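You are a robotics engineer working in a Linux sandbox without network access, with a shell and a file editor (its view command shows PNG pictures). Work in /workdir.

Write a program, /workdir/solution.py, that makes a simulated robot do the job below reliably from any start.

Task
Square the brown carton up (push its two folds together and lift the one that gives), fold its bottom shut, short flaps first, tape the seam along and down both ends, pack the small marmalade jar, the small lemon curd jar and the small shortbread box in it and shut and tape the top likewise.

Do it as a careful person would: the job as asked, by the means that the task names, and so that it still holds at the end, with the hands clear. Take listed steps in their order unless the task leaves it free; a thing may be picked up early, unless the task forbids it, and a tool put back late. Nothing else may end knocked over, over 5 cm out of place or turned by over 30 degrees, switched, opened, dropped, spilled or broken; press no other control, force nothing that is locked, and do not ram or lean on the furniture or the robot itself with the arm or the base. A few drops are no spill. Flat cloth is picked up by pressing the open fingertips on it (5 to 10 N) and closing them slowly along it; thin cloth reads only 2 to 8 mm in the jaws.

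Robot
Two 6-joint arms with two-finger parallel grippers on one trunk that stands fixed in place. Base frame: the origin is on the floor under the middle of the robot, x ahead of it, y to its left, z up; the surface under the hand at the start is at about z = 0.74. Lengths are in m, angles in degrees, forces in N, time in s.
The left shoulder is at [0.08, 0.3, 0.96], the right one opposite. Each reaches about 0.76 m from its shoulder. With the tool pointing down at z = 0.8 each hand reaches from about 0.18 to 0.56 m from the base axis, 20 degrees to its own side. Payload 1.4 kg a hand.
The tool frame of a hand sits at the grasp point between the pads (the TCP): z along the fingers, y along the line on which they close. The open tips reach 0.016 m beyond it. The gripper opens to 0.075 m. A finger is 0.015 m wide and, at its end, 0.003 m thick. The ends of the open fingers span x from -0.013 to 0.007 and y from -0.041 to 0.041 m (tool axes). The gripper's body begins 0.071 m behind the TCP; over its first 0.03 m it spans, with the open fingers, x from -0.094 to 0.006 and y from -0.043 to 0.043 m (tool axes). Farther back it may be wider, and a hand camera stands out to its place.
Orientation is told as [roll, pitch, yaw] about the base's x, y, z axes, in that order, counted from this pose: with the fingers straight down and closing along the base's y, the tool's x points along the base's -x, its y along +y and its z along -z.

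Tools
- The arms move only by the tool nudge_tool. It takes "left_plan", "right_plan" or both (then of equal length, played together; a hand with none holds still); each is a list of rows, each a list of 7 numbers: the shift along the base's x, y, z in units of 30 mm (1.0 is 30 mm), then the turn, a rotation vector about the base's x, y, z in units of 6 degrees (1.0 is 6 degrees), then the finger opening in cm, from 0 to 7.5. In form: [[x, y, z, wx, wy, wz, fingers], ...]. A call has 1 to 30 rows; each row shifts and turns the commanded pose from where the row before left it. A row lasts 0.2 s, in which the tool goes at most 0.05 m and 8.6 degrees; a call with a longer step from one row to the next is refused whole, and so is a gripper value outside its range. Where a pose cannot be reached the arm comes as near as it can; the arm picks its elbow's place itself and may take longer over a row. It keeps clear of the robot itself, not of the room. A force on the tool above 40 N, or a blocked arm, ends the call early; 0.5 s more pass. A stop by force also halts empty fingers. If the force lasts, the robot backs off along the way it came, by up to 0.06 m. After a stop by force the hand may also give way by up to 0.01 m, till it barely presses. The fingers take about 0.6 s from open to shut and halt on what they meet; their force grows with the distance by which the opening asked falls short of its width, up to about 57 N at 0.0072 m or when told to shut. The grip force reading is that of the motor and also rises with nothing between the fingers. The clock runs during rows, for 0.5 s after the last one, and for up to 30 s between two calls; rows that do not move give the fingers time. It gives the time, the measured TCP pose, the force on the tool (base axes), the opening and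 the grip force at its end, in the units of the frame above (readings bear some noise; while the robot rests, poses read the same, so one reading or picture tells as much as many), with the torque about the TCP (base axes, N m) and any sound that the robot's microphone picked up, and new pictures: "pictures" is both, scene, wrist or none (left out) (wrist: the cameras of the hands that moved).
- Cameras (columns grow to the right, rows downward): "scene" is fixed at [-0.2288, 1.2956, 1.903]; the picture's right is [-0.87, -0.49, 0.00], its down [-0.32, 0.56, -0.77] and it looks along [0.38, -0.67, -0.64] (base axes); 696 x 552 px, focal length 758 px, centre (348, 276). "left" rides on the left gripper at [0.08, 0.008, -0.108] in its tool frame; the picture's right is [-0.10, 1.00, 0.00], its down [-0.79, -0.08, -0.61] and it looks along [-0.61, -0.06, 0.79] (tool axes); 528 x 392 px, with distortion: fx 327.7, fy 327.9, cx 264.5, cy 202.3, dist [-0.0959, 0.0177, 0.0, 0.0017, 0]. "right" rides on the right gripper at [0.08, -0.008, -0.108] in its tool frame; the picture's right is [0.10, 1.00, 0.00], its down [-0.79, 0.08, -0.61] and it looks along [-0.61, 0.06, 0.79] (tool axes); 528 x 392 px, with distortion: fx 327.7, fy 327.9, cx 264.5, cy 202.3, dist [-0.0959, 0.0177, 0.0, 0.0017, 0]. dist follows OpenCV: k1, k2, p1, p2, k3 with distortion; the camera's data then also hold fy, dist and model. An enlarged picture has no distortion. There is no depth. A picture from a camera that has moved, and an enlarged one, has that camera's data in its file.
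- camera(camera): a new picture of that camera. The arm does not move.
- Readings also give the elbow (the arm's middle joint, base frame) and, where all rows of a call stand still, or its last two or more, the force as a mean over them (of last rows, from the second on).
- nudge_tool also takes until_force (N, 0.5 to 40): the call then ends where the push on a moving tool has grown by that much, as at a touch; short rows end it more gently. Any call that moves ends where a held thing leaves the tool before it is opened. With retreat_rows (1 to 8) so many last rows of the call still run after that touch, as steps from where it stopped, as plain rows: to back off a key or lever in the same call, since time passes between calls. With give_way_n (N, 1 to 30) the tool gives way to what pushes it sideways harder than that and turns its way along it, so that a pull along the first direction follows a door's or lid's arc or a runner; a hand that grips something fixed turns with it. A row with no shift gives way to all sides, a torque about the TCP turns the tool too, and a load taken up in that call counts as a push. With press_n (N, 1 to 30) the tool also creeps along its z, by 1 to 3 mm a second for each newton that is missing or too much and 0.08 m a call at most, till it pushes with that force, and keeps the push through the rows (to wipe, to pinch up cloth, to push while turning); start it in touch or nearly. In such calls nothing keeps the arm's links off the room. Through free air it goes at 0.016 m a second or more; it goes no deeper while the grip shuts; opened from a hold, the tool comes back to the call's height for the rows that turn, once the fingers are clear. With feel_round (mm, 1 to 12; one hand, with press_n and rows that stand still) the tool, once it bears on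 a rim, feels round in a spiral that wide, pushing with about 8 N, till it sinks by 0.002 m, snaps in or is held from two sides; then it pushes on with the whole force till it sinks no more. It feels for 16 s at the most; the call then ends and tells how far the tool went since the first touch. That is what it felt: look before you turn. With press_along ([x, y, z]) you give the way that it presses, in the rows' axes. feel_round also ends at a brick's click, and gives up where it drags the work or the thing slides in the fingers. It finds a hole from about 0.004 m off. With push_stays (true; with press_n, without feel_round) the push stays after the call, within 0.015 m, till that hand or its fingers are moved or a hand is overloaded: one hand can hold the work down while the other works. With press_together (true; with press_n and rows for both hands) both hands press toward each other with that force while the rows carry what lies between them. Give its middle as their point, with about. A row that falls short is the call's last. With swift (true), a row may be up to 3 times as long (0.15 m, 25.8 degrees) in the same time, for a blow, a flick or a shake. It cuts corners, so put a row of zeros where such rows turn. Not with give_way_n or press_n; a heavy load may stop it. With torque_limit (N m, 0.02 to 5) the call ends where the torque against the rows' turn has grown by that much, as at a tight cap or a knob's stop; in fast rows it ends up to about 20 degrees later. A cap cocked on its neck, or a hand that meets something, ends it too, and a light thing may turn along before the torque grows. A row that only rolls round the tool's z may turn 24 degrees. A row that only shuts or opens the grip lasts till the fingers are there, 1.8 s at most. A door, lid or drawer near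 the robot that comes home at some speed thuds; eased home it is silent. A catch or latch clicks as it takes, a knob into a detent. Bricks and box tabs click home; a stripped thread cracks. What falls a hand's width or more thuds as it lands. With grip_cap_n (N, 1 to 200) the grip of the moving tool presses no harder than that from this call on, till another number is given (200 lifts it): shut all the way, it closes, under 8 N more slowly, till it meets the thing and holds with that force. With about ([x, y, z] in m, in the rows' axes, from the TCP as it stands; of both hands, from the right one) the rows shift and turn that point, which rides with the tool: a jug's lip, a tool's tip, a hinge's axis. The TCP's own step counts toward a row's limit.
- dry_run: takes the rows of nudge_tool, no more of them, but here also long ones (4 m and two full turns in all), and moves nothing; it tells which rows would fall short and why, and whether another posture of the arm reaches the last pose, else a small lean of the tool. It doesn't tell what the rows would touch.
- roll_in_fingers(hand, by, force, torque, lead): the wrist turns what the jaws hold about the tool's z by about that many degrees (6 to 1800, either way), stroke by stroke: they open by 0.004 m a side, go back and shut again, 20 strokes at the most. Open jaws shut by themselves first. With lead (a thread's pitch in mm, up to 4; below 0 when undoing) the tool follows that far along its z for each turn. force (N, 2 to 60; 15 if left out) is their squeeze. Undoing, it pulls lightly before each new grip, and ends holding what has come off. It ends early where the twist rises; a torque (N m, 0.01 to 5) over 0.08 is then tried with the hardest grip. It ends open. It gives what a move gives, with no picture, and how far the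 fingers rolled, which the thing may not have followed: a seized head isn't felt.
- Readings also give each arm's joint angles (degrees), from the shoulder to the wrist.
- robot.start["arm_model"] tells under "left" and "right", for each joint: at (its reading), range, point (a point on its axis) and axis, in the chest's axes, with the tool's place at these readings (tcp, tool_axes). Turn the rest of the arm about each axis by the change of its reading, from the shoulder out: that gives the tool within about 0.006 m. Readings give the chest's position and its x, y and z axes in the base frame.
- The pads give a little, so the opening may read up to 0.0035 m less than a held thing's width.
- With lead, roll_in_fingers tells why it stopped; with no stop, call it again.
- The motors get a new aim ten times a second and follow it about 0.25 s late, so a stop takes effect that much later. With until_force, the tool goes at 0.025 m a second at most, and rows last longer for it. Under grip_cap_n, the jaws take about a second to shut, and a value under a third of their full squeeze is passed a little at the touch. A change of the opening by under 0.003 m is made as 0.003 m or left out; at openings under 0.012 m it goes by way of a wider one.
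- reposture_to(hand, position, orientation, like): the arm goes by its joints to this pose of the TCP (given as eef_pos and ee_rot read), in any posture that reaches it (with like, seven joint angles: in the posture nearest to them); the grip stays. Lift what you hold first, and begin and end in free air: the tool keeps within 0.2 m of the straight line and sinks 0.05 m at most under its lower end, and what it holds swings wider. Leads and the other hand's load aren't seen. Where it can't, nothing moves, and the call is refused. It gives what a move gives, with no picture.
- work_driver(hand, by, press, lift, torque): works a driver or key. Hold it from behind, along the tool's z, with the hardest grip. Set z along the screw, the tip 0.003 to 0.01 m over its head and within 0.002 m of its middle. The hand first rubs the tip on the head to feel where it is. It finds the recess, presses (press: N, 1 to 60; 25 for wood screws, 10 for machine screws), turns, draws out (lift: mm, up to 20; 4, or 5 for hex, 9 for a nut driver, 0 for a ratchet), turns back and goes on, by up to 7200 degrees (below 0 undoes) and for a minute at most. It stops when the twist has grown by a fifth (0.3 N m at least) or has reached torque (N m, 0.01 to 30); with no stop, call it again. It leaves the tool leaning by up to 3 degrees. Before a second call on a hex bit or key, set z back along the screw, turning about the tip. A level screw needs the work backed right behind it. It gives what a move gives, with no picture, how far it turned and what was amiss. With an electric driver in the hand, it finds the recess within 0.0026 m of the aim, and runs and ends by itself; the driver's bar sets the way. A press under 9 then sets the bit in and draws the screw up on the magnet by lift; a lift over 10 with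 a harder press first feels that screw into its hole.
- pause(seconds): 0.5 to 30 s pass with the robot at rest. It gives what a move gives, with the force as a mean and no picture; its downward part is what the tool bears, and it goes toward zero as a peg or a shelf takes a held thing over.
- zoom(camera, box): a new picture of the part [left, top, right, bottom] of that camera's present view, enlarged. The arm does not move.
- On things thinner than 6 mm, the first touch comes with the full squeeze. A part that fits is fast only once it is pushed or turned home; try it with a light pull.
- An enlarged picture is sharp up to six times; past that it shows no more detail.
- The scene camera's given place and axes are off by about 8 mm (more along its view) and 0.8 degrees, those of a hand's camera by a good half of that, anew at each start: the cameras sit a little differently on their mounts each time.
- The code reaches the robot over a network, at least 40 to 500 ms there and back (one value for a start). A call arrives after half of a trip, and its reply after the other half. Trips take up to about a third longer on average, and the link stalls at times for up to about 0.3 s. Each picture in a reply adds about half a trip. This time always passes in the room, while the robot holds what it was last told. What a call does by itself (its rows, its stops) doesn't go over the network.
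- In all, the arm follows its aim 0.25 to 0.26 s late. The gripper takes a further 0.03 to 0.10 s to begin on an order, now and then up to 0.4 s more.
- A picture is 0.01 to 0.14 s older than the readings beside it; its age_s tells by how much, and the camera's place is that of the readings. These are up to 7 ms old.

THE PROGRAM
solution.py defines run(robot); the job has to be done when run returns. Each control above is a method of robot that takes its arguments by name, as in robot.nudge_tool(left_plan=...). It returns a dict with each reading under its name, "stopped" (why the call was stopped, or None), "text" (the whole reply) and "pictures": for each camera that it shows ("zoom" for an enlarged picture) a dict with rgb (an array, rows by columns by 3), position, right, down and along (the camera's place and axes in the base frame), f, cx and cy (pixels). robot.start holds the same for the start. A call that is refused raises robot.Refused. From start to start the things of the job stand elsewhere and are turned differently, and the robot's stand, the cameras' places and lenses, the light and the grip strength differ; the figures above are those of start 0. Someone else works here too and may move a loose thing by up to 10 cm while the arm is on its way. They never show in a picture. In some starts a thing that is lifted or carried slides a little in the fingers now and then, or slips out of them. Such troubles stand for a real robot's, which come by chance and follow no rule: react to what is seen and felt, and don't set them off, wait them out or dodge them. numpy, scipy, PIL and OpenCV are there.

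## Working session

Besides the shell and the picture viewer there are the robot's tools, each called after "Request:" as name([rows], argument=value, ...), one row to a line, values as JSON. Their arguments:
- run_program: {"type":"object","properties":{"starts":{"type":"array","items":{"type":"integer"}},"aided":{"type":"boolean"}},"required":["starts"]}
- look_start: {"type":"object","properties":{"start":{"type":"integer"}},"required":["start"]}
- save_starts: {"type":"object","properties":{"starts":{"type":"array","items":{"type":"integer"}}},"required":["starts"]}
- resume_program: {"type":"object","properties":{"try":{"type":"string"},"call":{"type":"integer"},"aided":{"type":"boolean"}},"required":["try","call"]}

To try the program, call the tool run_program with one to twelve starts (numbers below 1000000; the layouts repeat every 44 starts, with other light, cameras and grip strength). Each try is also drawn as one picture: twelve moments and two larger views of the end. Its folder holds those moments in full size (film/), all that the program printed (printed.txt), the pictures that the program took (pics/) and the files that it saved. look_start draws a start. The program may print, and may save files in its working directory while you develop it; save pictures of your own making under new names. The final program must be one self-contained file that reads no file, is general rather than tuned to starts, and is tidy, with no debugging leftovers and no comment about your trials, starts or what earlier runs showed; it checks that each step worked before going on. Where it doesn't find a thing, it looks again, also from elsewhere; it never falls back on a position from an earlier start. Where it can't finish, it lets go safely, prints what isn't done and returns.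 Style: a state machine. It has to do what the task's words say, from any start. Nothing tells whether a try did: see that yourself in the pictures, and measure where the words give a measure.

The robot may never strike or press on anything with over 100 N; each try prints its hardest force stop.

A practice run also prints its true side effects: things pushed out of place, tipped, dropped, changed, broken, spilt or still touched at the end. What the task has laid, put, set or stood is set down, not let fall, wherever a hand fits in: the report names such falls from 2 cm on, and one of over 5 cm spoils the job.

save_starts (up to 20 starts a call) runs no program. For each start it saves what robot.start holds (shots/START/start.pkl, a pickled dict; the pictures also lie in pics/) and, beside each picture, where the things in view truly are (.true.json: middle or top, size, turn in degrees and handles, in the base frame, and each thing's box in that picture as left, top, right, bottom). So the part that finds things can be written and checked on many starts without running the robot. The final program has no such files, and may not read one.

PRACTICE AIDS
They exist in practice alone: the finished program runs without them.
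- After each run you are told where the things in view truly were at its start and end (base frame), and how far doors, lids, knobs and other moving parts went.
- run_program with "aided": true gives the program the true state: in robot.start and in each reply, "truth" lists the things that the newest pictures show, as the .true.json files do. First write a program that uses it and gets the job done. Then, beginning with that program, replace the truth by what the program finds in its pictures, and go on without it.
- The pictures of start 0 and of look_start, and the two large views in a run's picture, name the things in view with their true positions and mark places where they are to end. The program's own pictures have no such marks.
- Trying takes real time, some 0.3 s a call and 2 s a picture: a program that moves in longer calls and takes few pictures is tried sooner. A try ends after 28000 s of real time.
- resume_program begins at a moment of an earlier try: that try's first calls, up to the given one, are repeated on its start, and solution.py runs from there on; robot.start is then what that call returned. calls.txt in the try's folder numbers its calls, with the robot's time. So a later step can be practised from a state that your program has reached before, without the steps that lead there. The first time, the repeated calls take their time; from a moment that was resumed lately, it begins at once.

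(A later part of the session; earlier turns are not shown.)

```bash
cd /workdir && cat exp/e9.py exp/g5.py; echo -------; cat exp/p1.py; echo ------; cat exp/p2.py; echo -----; cat exp/g9.py
```

```text
def run(robot):
    d=Dev(robot)
    c=d.truth['carton']; u=rot(EZ,c['yaw'])@EX; w=np.cross(EZ,u); C=vec(c['centre'][0],c['centre'][1],0.74)
    LF=C-0.1*u; H=C+0.1*u
    RL=aim(lean(u,48),-w); RR=aim(lean(-u,35),-w)
    L0=tip(LF-0.012*u+EZ*0.02,RL); R0=tip(H+0.16*u+EZ*0.02,RR)
    d.mv(left=[shifted(L0,EZ*0.1),L0],right=[shifted(R0,EZ*0.1),R0],grip=0,free=True)
    d.settle(HANDS,0.003,1)
    d.mv(left=shifted(L0,-EZ*0.028),right=shifted(R0,-EZ*0.028),step=0.008); d.show('touch')
    z={h:tip_of(d.at(h))[2] for h in HANDS}
    L2=tip(LF-0.012*u+EZ*(z['left']-0.74),RL)
    ang=lambda: d.truth['carton left wall']['now']
    R1=tip(H+0.16*u+EZ*(z['right']-0.74+0.005),RR)
    d.mv(left=(L2,-EZ*8),right=R1,step=0.01); d.show('set')
    d.mv(right=shifted(R1,-u*0.036),step=0.006); d.show('in')
    s=(tip_of(d.at('right'))-tip_of(R1))@u
    R2=shifted(R1,u*(s+0.006)-EZ*0.002)
    d.mv(right=R2,grip=0.8,rest=3); d.mv(right=(R2,-EZ*4)); d.show('down')
    d.mv(left=(L2,u*3-EZ*8),right=(shifted(R2,-u*0.004),-u*9-EZ*2)); d.show('F9')
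    R2=shifted(R2,u*((tip_of(d.at('right'))-tip_of(R2))@u+0.002))
    def arc(th,F,r=0.14):
        b=u*r*math.cos(math.radians(th))+EZ*r*math.sin(math.radians(th))
        return shifted(R2,b-u*0.14-EZ*0.005),-unit(b+0.2*u)*F
    F=25
    d.mv(left=(L2,u*(F-4)-EZ*8),right=(R2,-u*F-EZ*2)); d.show(f'F{F}'); pass
    d.mv(right=arc(12,F),step=0.006); d.show('lift'); d.pic('right'); d.angles()
    if ang()<5: return
    d.mv(left=[(L2,u*10-EZ*8),(L2,u*6-EZ*8)],right=[arc(20,14),arc(30,9)],step=0.008); 
    d.mv(left=(L2,u*3-EZ*8),right=[arc(40,7),arc(50,6),arc(60,6)],step=0.012); 
    dn=lambda th,F: (arc(th,0)[0],-EZ*F)
    d.mv(right=[arc(70,6),arc(80,6),dn(88,6)],step=0.012); d.show('88'); d.pic('right'); d.angles()
    d.k.update(u=u,w=w,R2=R2,L2=L2,C=C); d.mark('sq')
    d.mv(left=[shifted(L2,-u*0.02+EZ*0.02),shifted(L2,-u*0.12+EZ*0.15)]); d.show('away'); d.zoom_at(C,0.5); d.angles()
    for th in (105,120,135):
        d.mv(right=[dn(th-7,6),dn(th,6)],step=0.012); d.show(th); d.zoom_at(C,0.5); d.angles()
    d.mv(right=[dn(125,3),dn(115,2),dn(105,0),shifted(dn(95,0)[0],EZ*0.005),shifted(dn(80,0)[0],EZ*0.05)],step=0.012); d.show('back'); d.zoom_at(C,0.5); d.angles()
    d.mv(left=pose(vec(.28,.3,.96),DOWN),right=pose(vec(.28,-.3,.96),DOWN)); d.zoom_at(C,0.5); d.angles()
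    d.mark('tube')
def run(robot):
    d=Dev(robot,('020','tube')); l=['left']; r=['right']; cal17(d,HANDS)
    d.pic('scene'); d.pic('right'); u=rot(EZ,d.truth['carton']['yaw'])@EX; w=np.cross(EZ,u); C=vec(*d.truth['carton back wall']['centre']); log(C,u); LAM=42; DU=.045
    def look(tag): d.show(tag); d.zoom_at(M+EZ*.15,.45); d.angles()
    P=pose(C+u*DU-w*0.092+EZ*0.004,pinch_R(w,68,LAM))
    d.mv(right=[shifted(P,-P[:3,2]*.06+EZ*0.04),shifted(P,-P[:3,2]*.05)],grip=6,free=True); d.settle(r,0.003,1)
    d.mv(right=P,step=0.015); d.fingers('right',0); M=C-EZ*.14; look('pinch'); assert d.width('right')>.0005
    u=rot(EZ,-85)@EX; w2=np.cross(EZ,u); M=vec(.37,0,.74)
    S=lambda a,dz,psi: pose(stand_at(M,w2,a,dz,psi,DU)[:3,3],pinch_R(w2,psi,LAM))
    d.mv(right=[shifted(P,EZ*0.04),pose(P[:3,3]+EZ*0.10,pinch_R(w,42,LAM)),S(28,.02,22)],step=0.02)
    d.mv(right=[S(*s) for s in ((26,0,20),(17,0,13),(8,0,6),(0,0,0))],step=0.012); d.settle(r,.003,1)
    d.mv(right=(d.goal('right'),-EZ*4)); look('held'); d.mark('held')
    M,u,w=frame(d)
    S=lambda out: tip(M-u*(.108+out)-w*.055+EZ*.14,rot(u,15)@aim(lean(u,52),-u))
    d.mv(left=[shifted(S(.08),EZ*.06),S(.05)],grip=0,free=True); d.settle(l,.003,1)
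    d.mv(left=S(-.004),step=.008); look('pre'); M,u,w=frame(d)
    P=lambda h,phi,f=0,**k: (over_pose(h,M,u,phi,**k),f*normal(SIDE[h]*u,phi))
    d.mv(left=[S(.025),P('left',0,out=.02)],step=.02); d.settle(l,.003,1)
    d.mv(left=[P('left',0),P('left',15,2)]+[P('left',a,3) for a in (30,45,60,75,90,105,120)],step=.012); look('L120'); M,u,w=frame(d)
    d.mv(left=[P('left',105),P('left',80,out=.02),shifted(P('left',60,out=.02)[0],EZ*.03-u*.06)],step=.03); d.mark('left')
    G=d.goal('right'); d.mv(right=G); d.fingers('right',6)
    d.mv(right=[turned(shifted(G,u*.06+EZ*.05),G[:3,3]+EZ*.05,u,25),pose(G[:3,3]+u*.15+EZ*.03-w*.03,aim(lean(w,45),-w))]); look('free'); M,u,w=frame(d)
    Z=lambda depth,g: (straddle(M,u,depth,g,gap=.008,dw=-.026,mu=8),0*EZ,g*100)
    d.mv(left=[Z(-.09,.065)],free=True); d.mv(left=Z(-.04,.065)); d.settle(l,.003,1)
    d.mv(left=[Z(.0,.065),Z(.02,.065),Z(.04,.065)],step=.012); look('in')
    d.mv(left=[Z(.04,g) for g in (.05,.035,.022,.012)],step=.004); look('squeezed')
    d.mv(left=[Z(.04,.04),Z(.02,.06),Z(-.03,.065),Z(-.09,.065)],step=.02); look('out'); M,u,w=frame(d); d.mark('over')
    K=dict(du=.07,lam=55)
    H=hold_pose('left',M,u,**K); d.mv(left=[shifted(H,-H[:3,2]*.07)],grip=5,free=True); d.settle(l,.003,1)
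    d.mv(left=H,step=.02); d.fingers('left',0); d.mv(left=(H,-EZ*4)); look('held'); M,u,w=frame(d)
    k=dict(dd=.05,end=-.015)
    d.mv(right=[shifted(P('right',0,out=.05,**k)[0],EZ*.02),P('right',0,out=.02,**k)],grip=0,free=True); d.settle(r,.003,1)
    d.mv(right=[P('right',0,**k),P('right',15,1,**k)]+[P('right',a,3,**k) for a in (30,45,60,75,90,98)],step=.015); look('R98'); d.k.update(M=M,u=u); d.mark('shorts')
    d.mv(left=[(hold_pose('left',M,u,a,**K),-EZ*4) for a in (15,30,42)],step=.012); look('twist'); d.mark('twisted')
    if d.truth['carton back bottom flap']['now']<22: return
    Q=lambda h,side,phi,f=0,**k: (long_pose(h,M,u,side,phi,**k),f*normal(-side*w,phi))
    d.mv(right=[P('right',80,out=.01,**k),shifted(P('right',30,out=.02,**k)[0],EZ*.04),shifted(Q('right',-1,0,out=.025)[0],EZ*.04),Q('right',-1,0,out=.025)],step=.03); d.settle(r,.003,1); look('front0')
    d.mv(right=[Q('right',-1,a,f) for a,f in ((0,0),(15,2),(30,3),(45,4))],step=.012); look('front45')
    if d.truth['carton front bottom flap']['now']<25: return
    d.mv(right=[Q('right',-1,a,5) for a in (60,75,92)],step=.012); look('front90'); d.mark('front')
    G=d.goal('left'); d.mv(left=G); d.fingers('left',4)
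    B=lambda *a,**k: Q('left',1,*a,beta=0,**k)
    d.mv(left=[shifted(G,-u*.07+EZ*.03),(shifted(B(15,out=.02)[0],-u*.06+EZ*.02),0*EZ,0),B(15,out=.02)],step=.03); look('back0')
    d.mv(left=[B(a,f) for a,f in ((20,0),(35,2),(50,3),(70,4),(92,5))],step=.012); look('back90'); d.mark('both')
    d.mv(left=shifted(B(50,out=.02)[0],EZ*.02),right=[shifted(Q('right',-1,50,out=.02)[0],EZ*.02),pose(vec(.42,-.3,.95),aim(lean(EX,20),-EX))]); look('rest'); M,u,w=frame(d)
    d.mv(left=seam_pose(M,u,.06),grip=7.5); d.settle(l,.003,1)
    d.mv(left=[(seam_pose(M,u,.02),-EZ*4),(seam_pose(M,u,0),-EZ*9)],step=.012); look('shut'); d.k.update(zip('Muw',frame(d))); d.mark('shut')
-------
DZ=-.0675
def box(d,M=None,a=-85):
    if type(d.robot._r).__name__!='Fake':
        T=d.truth; c=vec(*T['carton']['centre']); u=heading(T['carton']['yaw']); M=c-.072*np.cross(EZ,u); a=azimuth(u if u[1]<0 else -u)
    u=heading(a); return vec(M[0],M[1],.74+DZ),u,np.cross(EZ,u)
def outward(h,p): return unit((p-vec(.06,.3*SIDE[h],0))*vec(1,1,0))
def eased(h,T,margin=5):
    p=T[:3,3]; axis=np.cross(outward(h,p),EZ)
    return next((U for U in (turned(T,p,axis,a) for a in range(0,70,2)) if joint_margin(h,U)>=margin),T)
def pack(d,h,X,G,size,M,u,stations,axis):
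    w=np.cross(EZ,u); rel=inv(X)@G; a=d.arms[h]; k=lambda p,**kw: d.mv(**{h:p},**kw)
    k([eased(h,shifted(G,EZ*.12)),eased(h,shifted(G,EZ*.035))],grip=7.5,free=True,step=.04,deg=8); d.settle([h]); k(G,step=.015); d.fingers(h,0,grip_cap_n=30); d.show('grip',[h]); a.load=1.2
    R0=np.c_[u,w,EZ] if h=='right' else np.c_[-w,u,EZ]
    def P(s,t,z,tilt=0,out=0):
        p=vec(M[0],M[1],.74)+u*s+w*t+EZ*z; T=pose(p,rot(axis,tilt)@R0)@rel
        return eased(h,T)
    over=P(*stations[0]); k([eased(h,shifted(G,EZ*.05)),eased(h,shifted(G,EZ*.18)),over],step=.035,deg=7,free=True); d.settle([h],.003,1)
    k([P(*s) for s in stations[1:-1]],step=.015); d.show('in',[h]); d.zoom_at(M+EZ*.15,.4); d.angles()
    T=P(*stations[-1]); k(T,step=.008); a.load=0; k((T,-EZ*2)); d.show('down',[h]); d.zoom_at(M+EZ*.15,.4); d.angles()
    k(T,grip=size*100+.8,rest=2,grip_cap_n=200); up=rot(axis,stations[-1][3])@EZ
    s=stations[1]; k([shifted(T,up*.04),P(*s),P(*stations[0])],step=.025,through=True); d.pic(h); d.angles()
    log([ (t['name'],t['centre'],t.get('tilt'),t.get('yaw')) for t in getattr(d,'seen',[]) if 'small' in t['name']])
def flaps(d,M,u,w,name='top'):
    l=['left']; r=['right']; real=type(d.robot._r).__name__!='Fake'
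    def look(tag):
        d.show(tag); d.zoom_at(M+EZ*.15,.45); d.angles(); return box(d,M,azimuth(u))
    H=hold_pose('right',M,u,r=.045,du=.045,lam=42)
    d.mv(right=[shifted(H,u*.06+EZ*.07),shifted(H,u*.04+EZ*.045)],grip=6,free=True,step=.04,deg=8); d.settle(r,.003,1); d.mv(right=H,step=.02); d.fingers('right',0); d.mv(right=(H,-EZ*4)); M,u,w=look('held')
    P=lambda h,phi,f=0,**k: (short_pose(h,M,u,phi,**{'end':.045,**k}),f*normal(SIDE[h]*u,phi))
    d.mv(left=[shifted(P('left',0,out=.06)[0],EZ*.03),P('left',0,out=.02)],grip=0,step=.04,deg=8,free=True); d.settle(l,.003,1)
    d.mv(left=[P('left',0),P('left',15,2)]+[P('left',a,3) for a in (30,45,60,75,90,100)],step=.012); look('L100')
    d.mv(left=[P('left',75,out=.01),shifted(P('left',50,out=.02)[0],EZ*.02-u*.06)],step=.03)
    G=d.goal('right'); d.mv(right=G); d.fingers('right',6)
    d.mv(right=[turned(shifted(G,u*.06+EZ*.05),G[:3,3]+EZ*.05,u,25),pose(G[:3,3]+u*.15+EZ*.03-w*.03,aim(lean(w,45),-w))]); M,u,w=look('free')
    Z=lambda phi,f=0,**k: (lambda z: (z[0],-EZ*f,z[2]))(squeeze_pose(M,u,phi,**k))
    up=lambda z,v: (shifted(z[0],v),0*EZ,z[2])
    d.mv(left=[up(Z(50),EZ*.04-u*.04),up(Z(50),EZ*.025)],free=True); d.settle(l,.003,1)
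    d.mv(left=[Z(50),Z(70,2),Z(90,3),Z(105,3),Z(120,3),Z(135,3)],step=.012); look('135')
    d.mv(left=[Z(150,1),Z(160),Z(172)],step=.004,rest=2); look('squeezed')
    d.mv(left=[Z(150),Z(130),Z(105),up(Z(80),EZ*.01),up(Z(80),EZ*.06-u*.04)],step=.02,through=True); M,u,w=look('out'); d.mark('over'); assert not real or d.truth[f'carton right {name} flap']['now']>80
    H=lambda a: end_pose('left',M,u,1,a,lam=74,du=.085)
    d.mv(left=[shifted(H(0),-H(0)[:3,2]*.07)],grip=5,free=True); d.settle(l,.003,1)
    d.mv(left=H(0),step=.02); d.fingers('left',0); d.mv(left=(H(0),-EZ*4)); M,u,w=look('held')
    P=lambda h,phi,f=0,**k: (short_pose(h,M,u,phi,dd=.07,end=-.005,**k),f*normal(SIDE[h]*u,phi))
    d.mv(right=[shifted(P('right',0,out=.05)[0],EZ*.02),P('right',0,out=.02)],grip=0,free=True); d.settle(r,.003,1)
    d.mv(right=[P('right',0),P('right',15,1)]+[P('right',a,2+a/35) for a in (30,45,60,75,90,100)],step=.015); look('R98')
    d.mv(left=[(H(a),-EZ*5) for a in (15,30,44)],step=.012)
    G=d.goal('right'); d.mv(right=[shifted(G,EZ*.03-w*.015),shifted(G,EZ*.085-w*.015+u*.01),shifted(G,EZ*.09-w*.08+u*.07)],step=.03); M,u,w=look('twist'); d.mark('twisted')
    Q=lambda phi,f=0,**k: (long_pose('right',M,u,-1,phi,du=.01,lam=50,**k),f*normal(w,phi))
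    H1=shifted(turned(d.goal('left'),M,EZ,-70-azimuth(u)),(vec(.385,-.05,0)-M)*vec(1,1,0))
    d.mv(left=(H1,-EZ*2.5),step=.01,deg=3); d.mv(left=(H1,-EZ*5)); M,u=vec(.385,-.05,M[2]),heading(-70); M,u,w=look('moved'); H=lambda a: turned(H1,M+w*.072+EZ*.162,u,a-44)
    d.mv(left=(H(44),-EZ*5),right=[shifted(Q(0,out=.025)[0],EZ*.03),Q(0,out=.02)]); d.settle(r,.003,1)
    def brace(T,q,press):
        F=-w*(q[1]@w)*.8; return T,np.r_[F-EZ*press,np.cross((tip_of(q[0])-tip_of(T))*vec(1,1,0),F)]
    qs=[Q(a,f) for a,f in ((0,0),(15,3),(30,5),(45,6),(60,7),(75,8),(90,11))]
    d.mv(left=[brace(H(44),q,7) for q in qs],right=qs,step=.012); look('front90'); assert not real or d.truth[f'carton front {name} flap']['now']>80
    d.mv(left=(H(25),-EZ*1),step=.012); d.mv(left=H(25),grip=3,rest=2); d.mv(left=shifted(H(25),-H(25)[:3,2]*.055)); M,u,w=look('off'); d.mark('front')
    A=lambda *a,lam=52,**k: both_pose(M,u,1,*a,r=.05,g=.046,ins=.04,lam=lam,**k)
    d.mv(left=[(shifted(A(22,.02),-u*.045+EZ*.045),0*EZ,4.6),shifted(A(22,.015),EZ*.02),A(22,.01)],free=True); d.settle(l,.003,1)
    G=d.goal('right')
    d.mv(left=[(A(a,rho=-10),normal(-w,a)*f) for a,f in ((22,0),(32,2),(45,5),(60,7),(75,9))],right=[(G,-EZ*10+w*f) for f in (0,0,2,3,2)],step=.012)
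    d.mv(left=[(A(90,rho=-8),-EZ*11-w*2),(A(90),-EZ*16)],right=(G,-EZ*8),step=.012); look('A90')
    G=d.goal('right'); d.mv(right=[shifted(G,EZ*.03),pose(vec(.42,-.3,.95),aim(lean(EX,20),-EX))]); d.mv(left=(A(90,lam=35),-EZ*15),deg=3); M,u,w=look('one'); d.mark('shut')
    assert not real or min(d.truth[f'carton {n} {name} flap']['now'] for n in ('front','back'))>80
    return M,u,w
def run(robot):
    d=Dev(robot,('066','upright')); M,u,w=box(d,vec(.378,0,0)); real=type(robot).__name__!='Fake'
    G=d.goal('right'); d.mv(right=G); d.fingers('right',6); d.mv(right=[turned(shifted(G,u*.05+EZ*.06),G[:3,3]+EZ*.06,u,20),pose(G[:3,3]+u*.15+EZ*.05,aim(lean(w,20),-w))])
    d.zoom_at(M+EZ*.15,.45); M,u,w=box(d,M)
    X=pose(vec(.574,-.13,.74),rot(EZ,68+180)); G=eased('right',pose(X[:3,3]+EZ*.03,aim(-EZ,X[:3,0]))); pitch=math.degrees(math.atan2(-G[:3,2]@X[:3,0],-G[2,2])); log('pitch',pitch,G)
    d.mv(right=[eased('right',shifted(G,EZ*.1)),eased('right',shifted(G,EZ*.035))],grip=7.5,free=True); d.settle(['right']); d.mv(right=G,step=.015); d.fingers('right',0,grip_cap_n=30); d.show('grip',['right'])
    X=pose(vec(.44,-.23,.74),rot(EZ,200)); T=pose(X[:3,3]+EZ*.03,aim(lean(-X[:3,0],pitch),X[:3,0]))
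    d.mv(right=[eased('right',shifted(G,EZ*.04)),shifted(T,EZ*.04),T]); d.fingers('right',7.5,grip_cap_n=200); d.mv(right=shifted(T,EZ*.07)); d.pic('right')
    if real: t=d.truth['shortbread box']; log(t); X=pose(vec(*t['centre'][:2],.74),rot(EZ,200+wrap(t['yaw']-200,180)))
    G=pose(X[:3,3]+EZ*.036,aim(-EZ,X[:3,0]))
    pack(d,'right',X,G,.05,M,u,[(.025,0,.186,0,14),(.025,0,.12,0,0),(.025,.005,.03,0,0),(.035,.034,.013,10,0)],u)
    d.mv(right=HOME['right'],step=.045,deg=8); M,u,w=box(d,M); d.mark('bread')
    for p,s in ((vec(.397,.376,.74),.066),(vec(.524,.442,.74),.012)):
        o=unit((p-vec(.06,.3,0))*vec(1,1,0)); X=pose(p,rot(EZ,azimuth(-o))); G=pose(p+EZ*.054,aim(lean(o,10),-o)); e=min(0,s-.035)
        pack(d,'left',X,G,.052,M,u,[(e,-.015,.186,0,6),(e,-.015,.11,0,0),(e,-.04,.085,0,0),(e,-.04,.022,0,0),(s,-.04,.02,-12,0),(s,-.04,.013,-12,0)],w); M,u,w=box(d,M)
    d.mv(left=HOME['left'],step=.045,deg=8); d.zoom_at(M+EZ*.15,.45); M,u,w=box(d,M); d.mark('packed')
    M,u,w=flaps(d,M,u,w)
------
DZ=-.0675
def box(d,M=None,a=-85):
    if type(d.robot._r).__name__!='Fake':
        T=d.truth; c=vec(*T['carton']['centre']); u=heading(T['carton']['yaw']); M=c-.072*np.cross(EZ,u); a=azimuth(u if u[1]<0 else -u)
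    u=heading(a); return vec(M[0],M[1],.74+DZ),u,np.cross(EZ,u)
def outward(h,p): return unit((p-vec(.06,.3*SIDE[h],0))*vec(1,1,0))
def eased(h,T,margin=5):
    p=T[:3,3]; axis=np.cross(outward(h,p),EZ)
    return next((U for U in (turned(T,p,axis,a) for a in range(0,70,2)) if joint_margin(h,U)>=margin),T)
def pack(d,h,X,G,size,M,u,stations,axis):
    w=np.cross(EZ,u); rel=inv(X)@G; a=d.arms[h]; k=lambda p,**kw: d.mv(**{h:p},**kw)
    k([eased(h,shifted(G,EZ*.12)),eased(h,shifted(G,EZ*.035))],grip=7.5,free=True,step=.04,deg=8); d.settle([h]); k(G,step=.015); d.fingers(h,0,grip_cap_n=30); d.show('grip',[h]); a.load=1.2
    R0=np.c_[u,w,EZ] if h=='right' else np.c_[-w,u,EZ]
    def P(s,t,z,tilt=0,out=0):
        p=vec(M[0],M[1],.74)+u*s+w*t+EZ*z; T=pose(p,rot(axis,tilt)@R0)@rel
        return eased(h,T)
    over=P(*stations[0]); k([eased(h,shifted(G,EZ*.05)),eased(h,shifted(G,EZ*.18)),over],step=.035,deg=7,free=True); d.settle([h],.003,1)
    k([P(*s) for s in stations[1:-1]],step=.015); d.show('in',[h]); d.zoom_at(M+EZ*.15,.4); d.angles()
    T=P(*stations[-1]); k(T,step=.008); a.load=0; k((T,-EZ*2)); d.show('down',[h]); d.zoom_at(M+EZ*.15,.4); d.angles()
    k(T,grip=size*100+.8,rest=2,grip_cap_n=200); up=rot(axis,stations[-1][3])@EZ
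    s=stations[1]; k([shifted(T,up*.04),P(*s),P(*stations[0])],step=.025,through=True); d.pic(h); d.angles()
    log([ (t['name'],t['centre'],t.get('tilt'),t.get('yaw')) for t in getattr(d,'seen',[]) if 'small' in t['name']])
def flaps(d,M,u,w,name='top'):
    l=['left']; r=['right']; real=type(d.robot._r).__name__!='Fake'
    def look(tag):
        d.show(tag); d.zoom_at(M+EZ*.15,.45); d.angles(); return box(d,M,azimuth(u))
    H=hold_pose('right',M,u,r=.045,du=.045,lam=42)
    d.mv(right=[shifted(H,u*.06+EZ*.07),shifted(H,u*.04+EZ*.045)],grip=6,free=True,step=.04,deg=8); d.settle(r,.003,1); d.mv(right=H,step=.02); d.fingers('right',0); d.mv(right=(H,-EZ*4)); M,u,w=look('held')
    P=lambda h,phi,f=0,**k: (short_pose(h,M,u,phi,**{'end':.045,**k}),f*normal(SIDE[h]*u,phi))
    d.mv(left=[shifted(P('left',0,out=.06)[0],EZ*.03),P('left',0,out=.02)],grip=0,step=.04,deg=8,free=True); d.settle(l,.003,1)
    d.mv(left=[P('left',0),P('left',15,2)]+[P('left',a,3) for a in (30,45,60,75,90,100)],step=.012); look('L100')
    d.mv(left=[P('left',75,out=.01),shifted(P('left',50,out=.02)[0],EZ*.02-u*.06)],step=.03)
    G=d.goal('right'); d.mv(right=G); d.fingers('right',6)
    d.mv(right=[turned(shifted(G,u*.06+EZ*.05),G[:3,3]+EZ*.05,u,25),pose(G[:3,3]+u*.15+EZ*.03-w*.03,aim(lean(w,45),-w))]); M,u,w=look('free')
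    Z=lambda phi,f=0,**k: (lambda z: (z[0],-EZ*f,z[2]))(squeeze_pose(M,u,phi,**k))
    up=lambda z,v: (shifted(z[0],v),0*EZ,z[2])
    d.mv(left=[up(Z(50),EZ*.04-u*.04),up(Z(50),EZ*.025)],free=True); d.settle(l,.003,1)
    d.mv(left=[Z(50),Z(70,2),Z(90,3),Z(105,3),Z(120,3),Z(135,3)],step=.012); look('135')
    d.mv(left=[Z(150,1),Z(160),Z(172)],step=.004,rest=2); look('squeezed')
    d.mv(left=[Z(150),Z(130),Z(105),up(Z(80),EZ*.01),up(Z(80),EZ*.06-u*.04)],step=.02,through=True); M,u,w=look('out'); d.mark('over'); assert not real or d.truth[f'carton right {name} flap']['now']>80
    H=lambda a: end_pose('left',M,u,1,a,lam=74,du=.085)
    d.mv(left=[shifted(H(0),-H(0)[:3,2]*.07)],grip=5,free=True); d.settle(l,.003,1)
    d.mv(left=H(0),step=.02); d.fingers('left',0); d.mv(left=(H(0),-EZ*4)); M,u,w=look('held')
    P=lambda h,phi,f=0,**k: (short_pose(h,M,u,phi,dd=.07,end=-.005,**k),f*normal(SIDE[h]*u,phi))
    d.mv(right=[shifted(P('right',0,out=.05)[0],EZ*.02),P('right',0,out=.02)],grip=0,free=True); d.settle(r,.003,1)
    d.mv(right=[P('right',0),P('right',15,1)]+[P('right',a,2+a/35) for a in (30,45,60,75,90,100)],step=.015); look('R98')
    d.mv(left=[(H(a),-EZ*5) for a in (15,30,44)],step=.012)
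    G=d.goal('right'); d.mv(right=[shifted(G,EZ*.03-w*.015),shifted(G,EZ*.085-w*.015+u*.01),shifted(G,EZ*.09-w*.08+u*.07)],step=.03); M,u,w=look('twist'); d.mark('twisted')
    Q=lambda phi,f=0,**k: (long_pose('right',M,u,-1,phi,du=.01,lam=50,**k),f*normal(w,phi))
    H1=shifted(turned(d.goal('left'),M,EZ,-70-azimuth(u)),(vec(.385,-.05,0)-M)*vec(1,1,0))
    d.mv(left=(H1,-EZ*2.5),step=.01,deg=3); d.mv(left=(H1,-EZ*5)); M,u=vec(.385,-.05,M[2]),heading(-70); M,u,w=look('moved'); H=lambda a: turned(H1,M+w*.072+EZ*.162,u,a-44)
    d.mv(left=(H(44),-EZ*5),right=[shifted(Q(0,out=.025)[0],EZ*.03),Q(0,out=.02)]); d.settle(r,.003,1)
    def brace(T,q,press):
        F=-w*(q[1]@w)*.8; return T,np.r_[F-EZ*press,np.cross((tip_of(q[0])-tip_of(T))*vec(1,1,0),F)]
    qs=[Q(a,f) for a,f in ((0,0),(15,3),(30,5),(45,6),(60,7),(75,8),(90,11))]
    d.mv(left=[brace(H(44),q,7) for q in qs],right=qs,step=.012); look('front90'); assert not real or d.truth[f'carton front {name} flap']['now']>80
    d.mv(left=(H(25),-EZ*1),step=.012); d.mv(left=H(25),grip=3,rest=2); d.mv(left=shifted(H(25),-H(25)[:3,2]*.055)); M,u,w=look('off'); d.mark('front')
    A=lambda *a,lam=52,**k: both_pose(M,u,1,*a,r=.05,g=.046,ins=.04,lam=lam,**k)
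    d.mv(left=[(shifted(A(22,.02),-u*.045+EZ*.045),0*EZ,4.6),shifted(A(22,.015),EZ*.02),A(22,.01)],free=True); d.settle(l,.003,1)
    G=d.goal('right')
    d.mv(left=[(A(a,rho=-10),normal(-w,a)*f) for a,f in ((22,0),(32,2),(45,5),(60,7),(75,9))],right=[(G,-EZ*10+w*f) for f in (0,0,2,3,2)],step=.012)
    d.mv(left=[(A(90,rho=-8),-EZ*11-w*2),(A(90),-EZ*16)],right=(G,-EZ*8),step=.012); look('A90')
    G=d.goal('right'); d.mv(right=[shifted(G,EZ*.03),pose(vec(.42,-.3,.95),aim(lean(EX,20),-EX))]); d.mv(left=(A(90,lam=35),-EZ*15),deg=3); M,u,w=look('one'); d.mark('shut')
    assert not real or min(d.truth[f'carton {n} {name} flap']['now'] for n in ('front','back'))>80
    return M,u,w
def run(robot):
    d=Dev(robot); cal17(d,HANDS); real=type(robot).__name__!='Fake'; d.robot.calls=303
    d.mv(left=[eased('left',shifted(d.goal('left'),EZ*z+EX*min(z*.1,.02))) for z in (.04,.1,.18)] if real else HOME['left'],grip_cap_n=200); d.mv(left=HOME['left'],right=HOME['right'],step=.045,deg=8); d.pic('scene'); M,u,w=box(d,vec(.378,0,0)); d.mark('packed')
    M,u,w=flaps(d,M,u,w); M=M-EZ*DZ; H=.0965; G=pose(vec(.359,-.414,.769),rot(EZ,178)); V=grasp(0,1,-.045); t=-u
    def look(): d.zoom_at(M+EZ*.08,.5); d.angles(1)
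    d.mv(right=HOME['right'],step=.045,deg=8); gun_up(d,G,V); d.mv(right=gun_pose(M-t*.22+EZ*(H+.04),t,5)@V,step=.035,deg=7); d.mark('near')
    strip(d,M,u,H,V); look(); gun_down(d,G,V); d.mv(left=HOME['left'],right=HOME['right'],step=.045,deg=8); look(); d.mark('one'); M,u=frame2(d,M,110)
    M,u=steer(d,M,azimuth(-u),vec(.385,-.04,.74),288,H,look,4,.37); d.mv(left=HOME['left'],right=HOME['right'],step=.045,deg=8); look(); d.mark('round'); t=-u
    if real: g=d.truth['red tape gun']; G=pose(vec(*g['centre']),rot(EZ,g['yaw']))
    gun_up(d,G,V); hold(d,M,u,H); d.mv(right=gun_pose(M-t*.22+EZ*(H+.04),t,5)@V,step=.035,deg=7)
    strip(d,M,u,H,V); look(); gun_down(d,G,V); d.mv(left=HOME['left'],right=HOME['right'],step=.045,deg=8); look(); d.mark('two')
-----
def run(robot):
    d=Dev(robot,('045','twisted')); l=['left']; r=['right']; M,u,w=frame(d)
    def look(tag): d.show(tag); d.zoom_at(M+EZ*.15,.45); d.angles()
    H=lambda a: end_pose('left',M,u,1,a,lam=74,du=.085)
    H0=d.goal('left'); H=lambda a: turned(H0,M+w*.072+EZ*.162,u,a-64)
    Q=lambda phi,f=0,**k: (long_pose('right',M,u,-1,phi,du=.01,lam=50,**k),f*normal(w,phi))
    d.mv(left=(H(44),-EZ*3),right=shifted(d.goal('right'),u*.06+EZ*.02-w*.08)); H1=shifted(turned(H(44),M,EZ,15),vec(.385,-.05,.74)-M)
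    d.mv(left=(H1,-EZ*2.5),step=.01,deg=3); d.mv(left=(H1,-EZ*5)); look('moved'); M,u,w=frame(d); H=lambda a: turned(H1,M+w*.072+EZ*.162,u,a-44)
    d.mv(left=(H(44),-EZ*5),right=[shifted(Q(0,out=.025)[0],EZ*.03),Q(0,out=.02)]); d.settle(r,.003,1); look('front0')
    def brace(T,q,press):
        F=-w*(q[1]@w)*.8; return T,np.r_[F-EZ*press,np.cross((tip_of(q[0])-tip_of(T))*vec(1,1,0),F)]
    qs=[Q(a,f) for a,f in ((0,0),(15,3),(30,5),(45,6))]
    d.mv(left=[brace(H(44),q,7) for q in qs],right=qs,step=.012); look('front45')
    qs=[Q(60,7),Q(75,8),Q(90,11)]
    d.mv(left=[brace(H(44),q,6) for q in qs],right=qs,step=.012); look('front90')
    if d.truth['carton front bottom flap']['now']<80: return
    d.mv(left=[(H(64),-EZ*5),(H(36),-EZ*1)],step=.012); d.mv(left=H(36),grip=3,rest=2); d.mv(left=shifted(H(36),-H(36)[:3,2]*.055)); look('off'); M,u,w=frame(d); d.mark('front')
    A=lambda *a,**k: both_pose(M,u,1,*a,r=.05,g=.046,ins=.04,lam=52,**k)
    d.mv(left=[(shifted(A(30,.02),-u*.08+EZ*.03),0*EZ,4.6),shifted(A(30,.015),EZ*.02),A(30,.01)],free=True); d.settle(l,.003,1)
    G=d.goal('right')
    d.mv(left=[(A(a,rho=-10),normal(-w,a)*f) for a,f in ((30,1),(45,5),(60,7),(75,9))],right=[(G,-EZ*10+w*f) for f in (0,2,3,2)],step=.012); look('A75')
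    d.mv(left=[(A(90,rho=-8),-EZ*11-w*2),(A(90),-EZ*16)],right=(G,-EZ*8),step=.012); look('A90')
    G=d.goal('right'); d.mv(right=[shifted(G,EZ*.03),pose(vec(.42,-.3,.95),aim(lean(EX,20),-EX))]); look('one'); d.k.update(zip('Muw',frame(d))); d.mark('shut')
    if min(d.truth[f'carton {n} bottom flap']['now'] for n in ('front','back'))<70: return
    g=d.truth['red tape gun']; G0=pose(vec(*g['centre']),rot(EZ,g['yaw']))
    N=grasp(0,0,-.08); V=grasp(15,1,-.045); a=d.arms['right']
    up=lambda T,z=0.08: shifted(T,EZ*z)
    d.mv(right=[up(G0@N,.15),up(G0@N,.05)],grip=6,free=True,step=.045,deg=8); d.settle(r,.003,1); d.mv(right=G0@N,step=0.02); d.fingers('right',0)
    a.load=4.5; a.load_point=apply(inv(N),vec(-.02,0,0)); G1=pose(vec(.40,-.375,.769),rot(EZ,-95))
    d.mv(right=[up(G0@N,.06),up(G1@N,.06),G1@N],step=0.02,deg=7); a.load=0; d.mv(right=G1@N); d.fingers('right',6)
    d.mv(right=up(G1@N,.08)); d.zoom_at(G1[:3,3],.5); d.angles(1)
    g=d.truth['red tape gun']; G1=pose(vec(*g['centre']),rot(EZ,g['yaw']))
    T=up(G1@V,.08); d.mv(right=[pose(T[:3,3],DOWN),T,up(G1@V,.05)],deg=8,free=True); d.settle(r); d.mv(right=G1@V,step=0.015); d.settle(r); d.fingers('right',0); d.show('rev',r)
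    a.load=4.5; a.load_point=apply(inv(V),vec(-.02,0,0)); a.push_point=apply(inv(V),ROLLER)
    d.mv(right=up(G1@V,.12),step=0.02); d.pic('scene'); d.angles(1)
    d.k.update(V=V,G1=G1); d.mark('armed')
    t=-u
    def look(tag,cam=True):
        d.show(tag); log('   roller',mm((apply(d.at('right')@inv(V),ROLLER)-M)@np.c_[t,w,EZ])); d.zoom_at(M+EZ*.2-t*.1,.6); d.angles(1)
    M,u,w=frame(d); t=-u
    P=lambda s,z,p,f=0*EZ: (gun_pose(M+t*s+EZ*z,t,p)@V,f)
    A,B=d.goal('right'),P(-.2,.16,5)[0]
    for k in (.35,.7,1): d.mv(right=blend(A,B,k)); look(k)
    d.mv(right=P(-.14,.115,5)); d.settle(r); look('near'); d.mark('near')
    d.mv(right=[P(-.116,.115,5),P(-.116,.115,5,t*6)],step=.006,rest=2); look('touch')
    d.mv(right=[P(-.116,.16,5,t*6)],step=.006); look('up')
    C=lambda a,p,F: P(-.104-.012*math.cos(math.radians(a)),.164+.012*math.sin(math.radians(a)),p,normal(t,a)*F)
    d.mv(right=[C(0,5,6),C(45,10,7),C(90,15,8),P(-.07,.176,15,-EZ*8)],step=.006); look('top'); d.mark('top')
    d.mv(right=[P(-.02,.176,15,-EZ*8)],step=.008); look('mid')
    for x in d.seen:
        if 'tape' in x['name']: log(x)
```

```bash
cd /workdir; cat exp/s5.py | head -30; ls runs/066*/ runs/066*/film | head -30
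```

```text
def run(robot):
    d=Dev(robot,('056','round')); H=.164; M,u=frame2(d,vec(.38,-.036,.74),107); real=type(robot).__name__!='Fake'; G=pose(vec(.356,-.404,.769),rot(EZ,179))
    def look(): d.zoom_at(M+EZ*.12,.5); d.angles(1)
    V=grasp(0,1,-.045); d.k['V']=V
    gun_up(d,G,V); hold(d,M,u,H); t=-u
    d.mv(right=gun_pose(M-t*.22+EZ*(H+.04),t,5)@V,step=.035,deg=7); d.mark('near')
    strip(d,M,u,H,V); look(); gun_down(d,G,V); d.mv(left=AWAY,right=HOME['right'],step=.045,deg=8); look(); d.mark('two'); M,u=frame2(d,M,107)
    a=azimuth(-u); stroke(d,M,a-45,9.6,vec(.38,0,.74),43,H); look(); M,u=frame2(d,vec(.38,0,.74),90); w=np.cross(EZ,u)
    M2=vec(.41,0,.74); roll(d,M,u,M2); d.mv(left=AWAY,step=.045,deg=8); look(); d.mark('side'); C=M2+w*.036+EZ*.146
    if real:
        C=max((vec(*d.truth[n]['centre']) for n in ('carton','carton back wall')),key=lambda c:c[2]); log(C); assert C[2]>.87 and d.truth['carton']['tilt']%180<5
        u=heading(d.truth['carton']['yaw']); u=u if u[1]<0 else -u
    stand(d,C,u,vec(.37,0,.74),heading(-85)); d.mark('upright')
runs/066_start17/:
calls.txt
film
film.png
log.txt
mark_near.pkl
mark_side.pkl
mark_two.pkl
mark_upright.pkl
pics
printed.txt
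solution.py

runs/066_start17/film:
00_296s.png
01_313s.png
02_313s.png
03_330s.png
04_348s.png
05_348s.png
06_368s.png
07_368s.png
08_389s.png
09_411s.png
10_411s.png
11_421s.png
```

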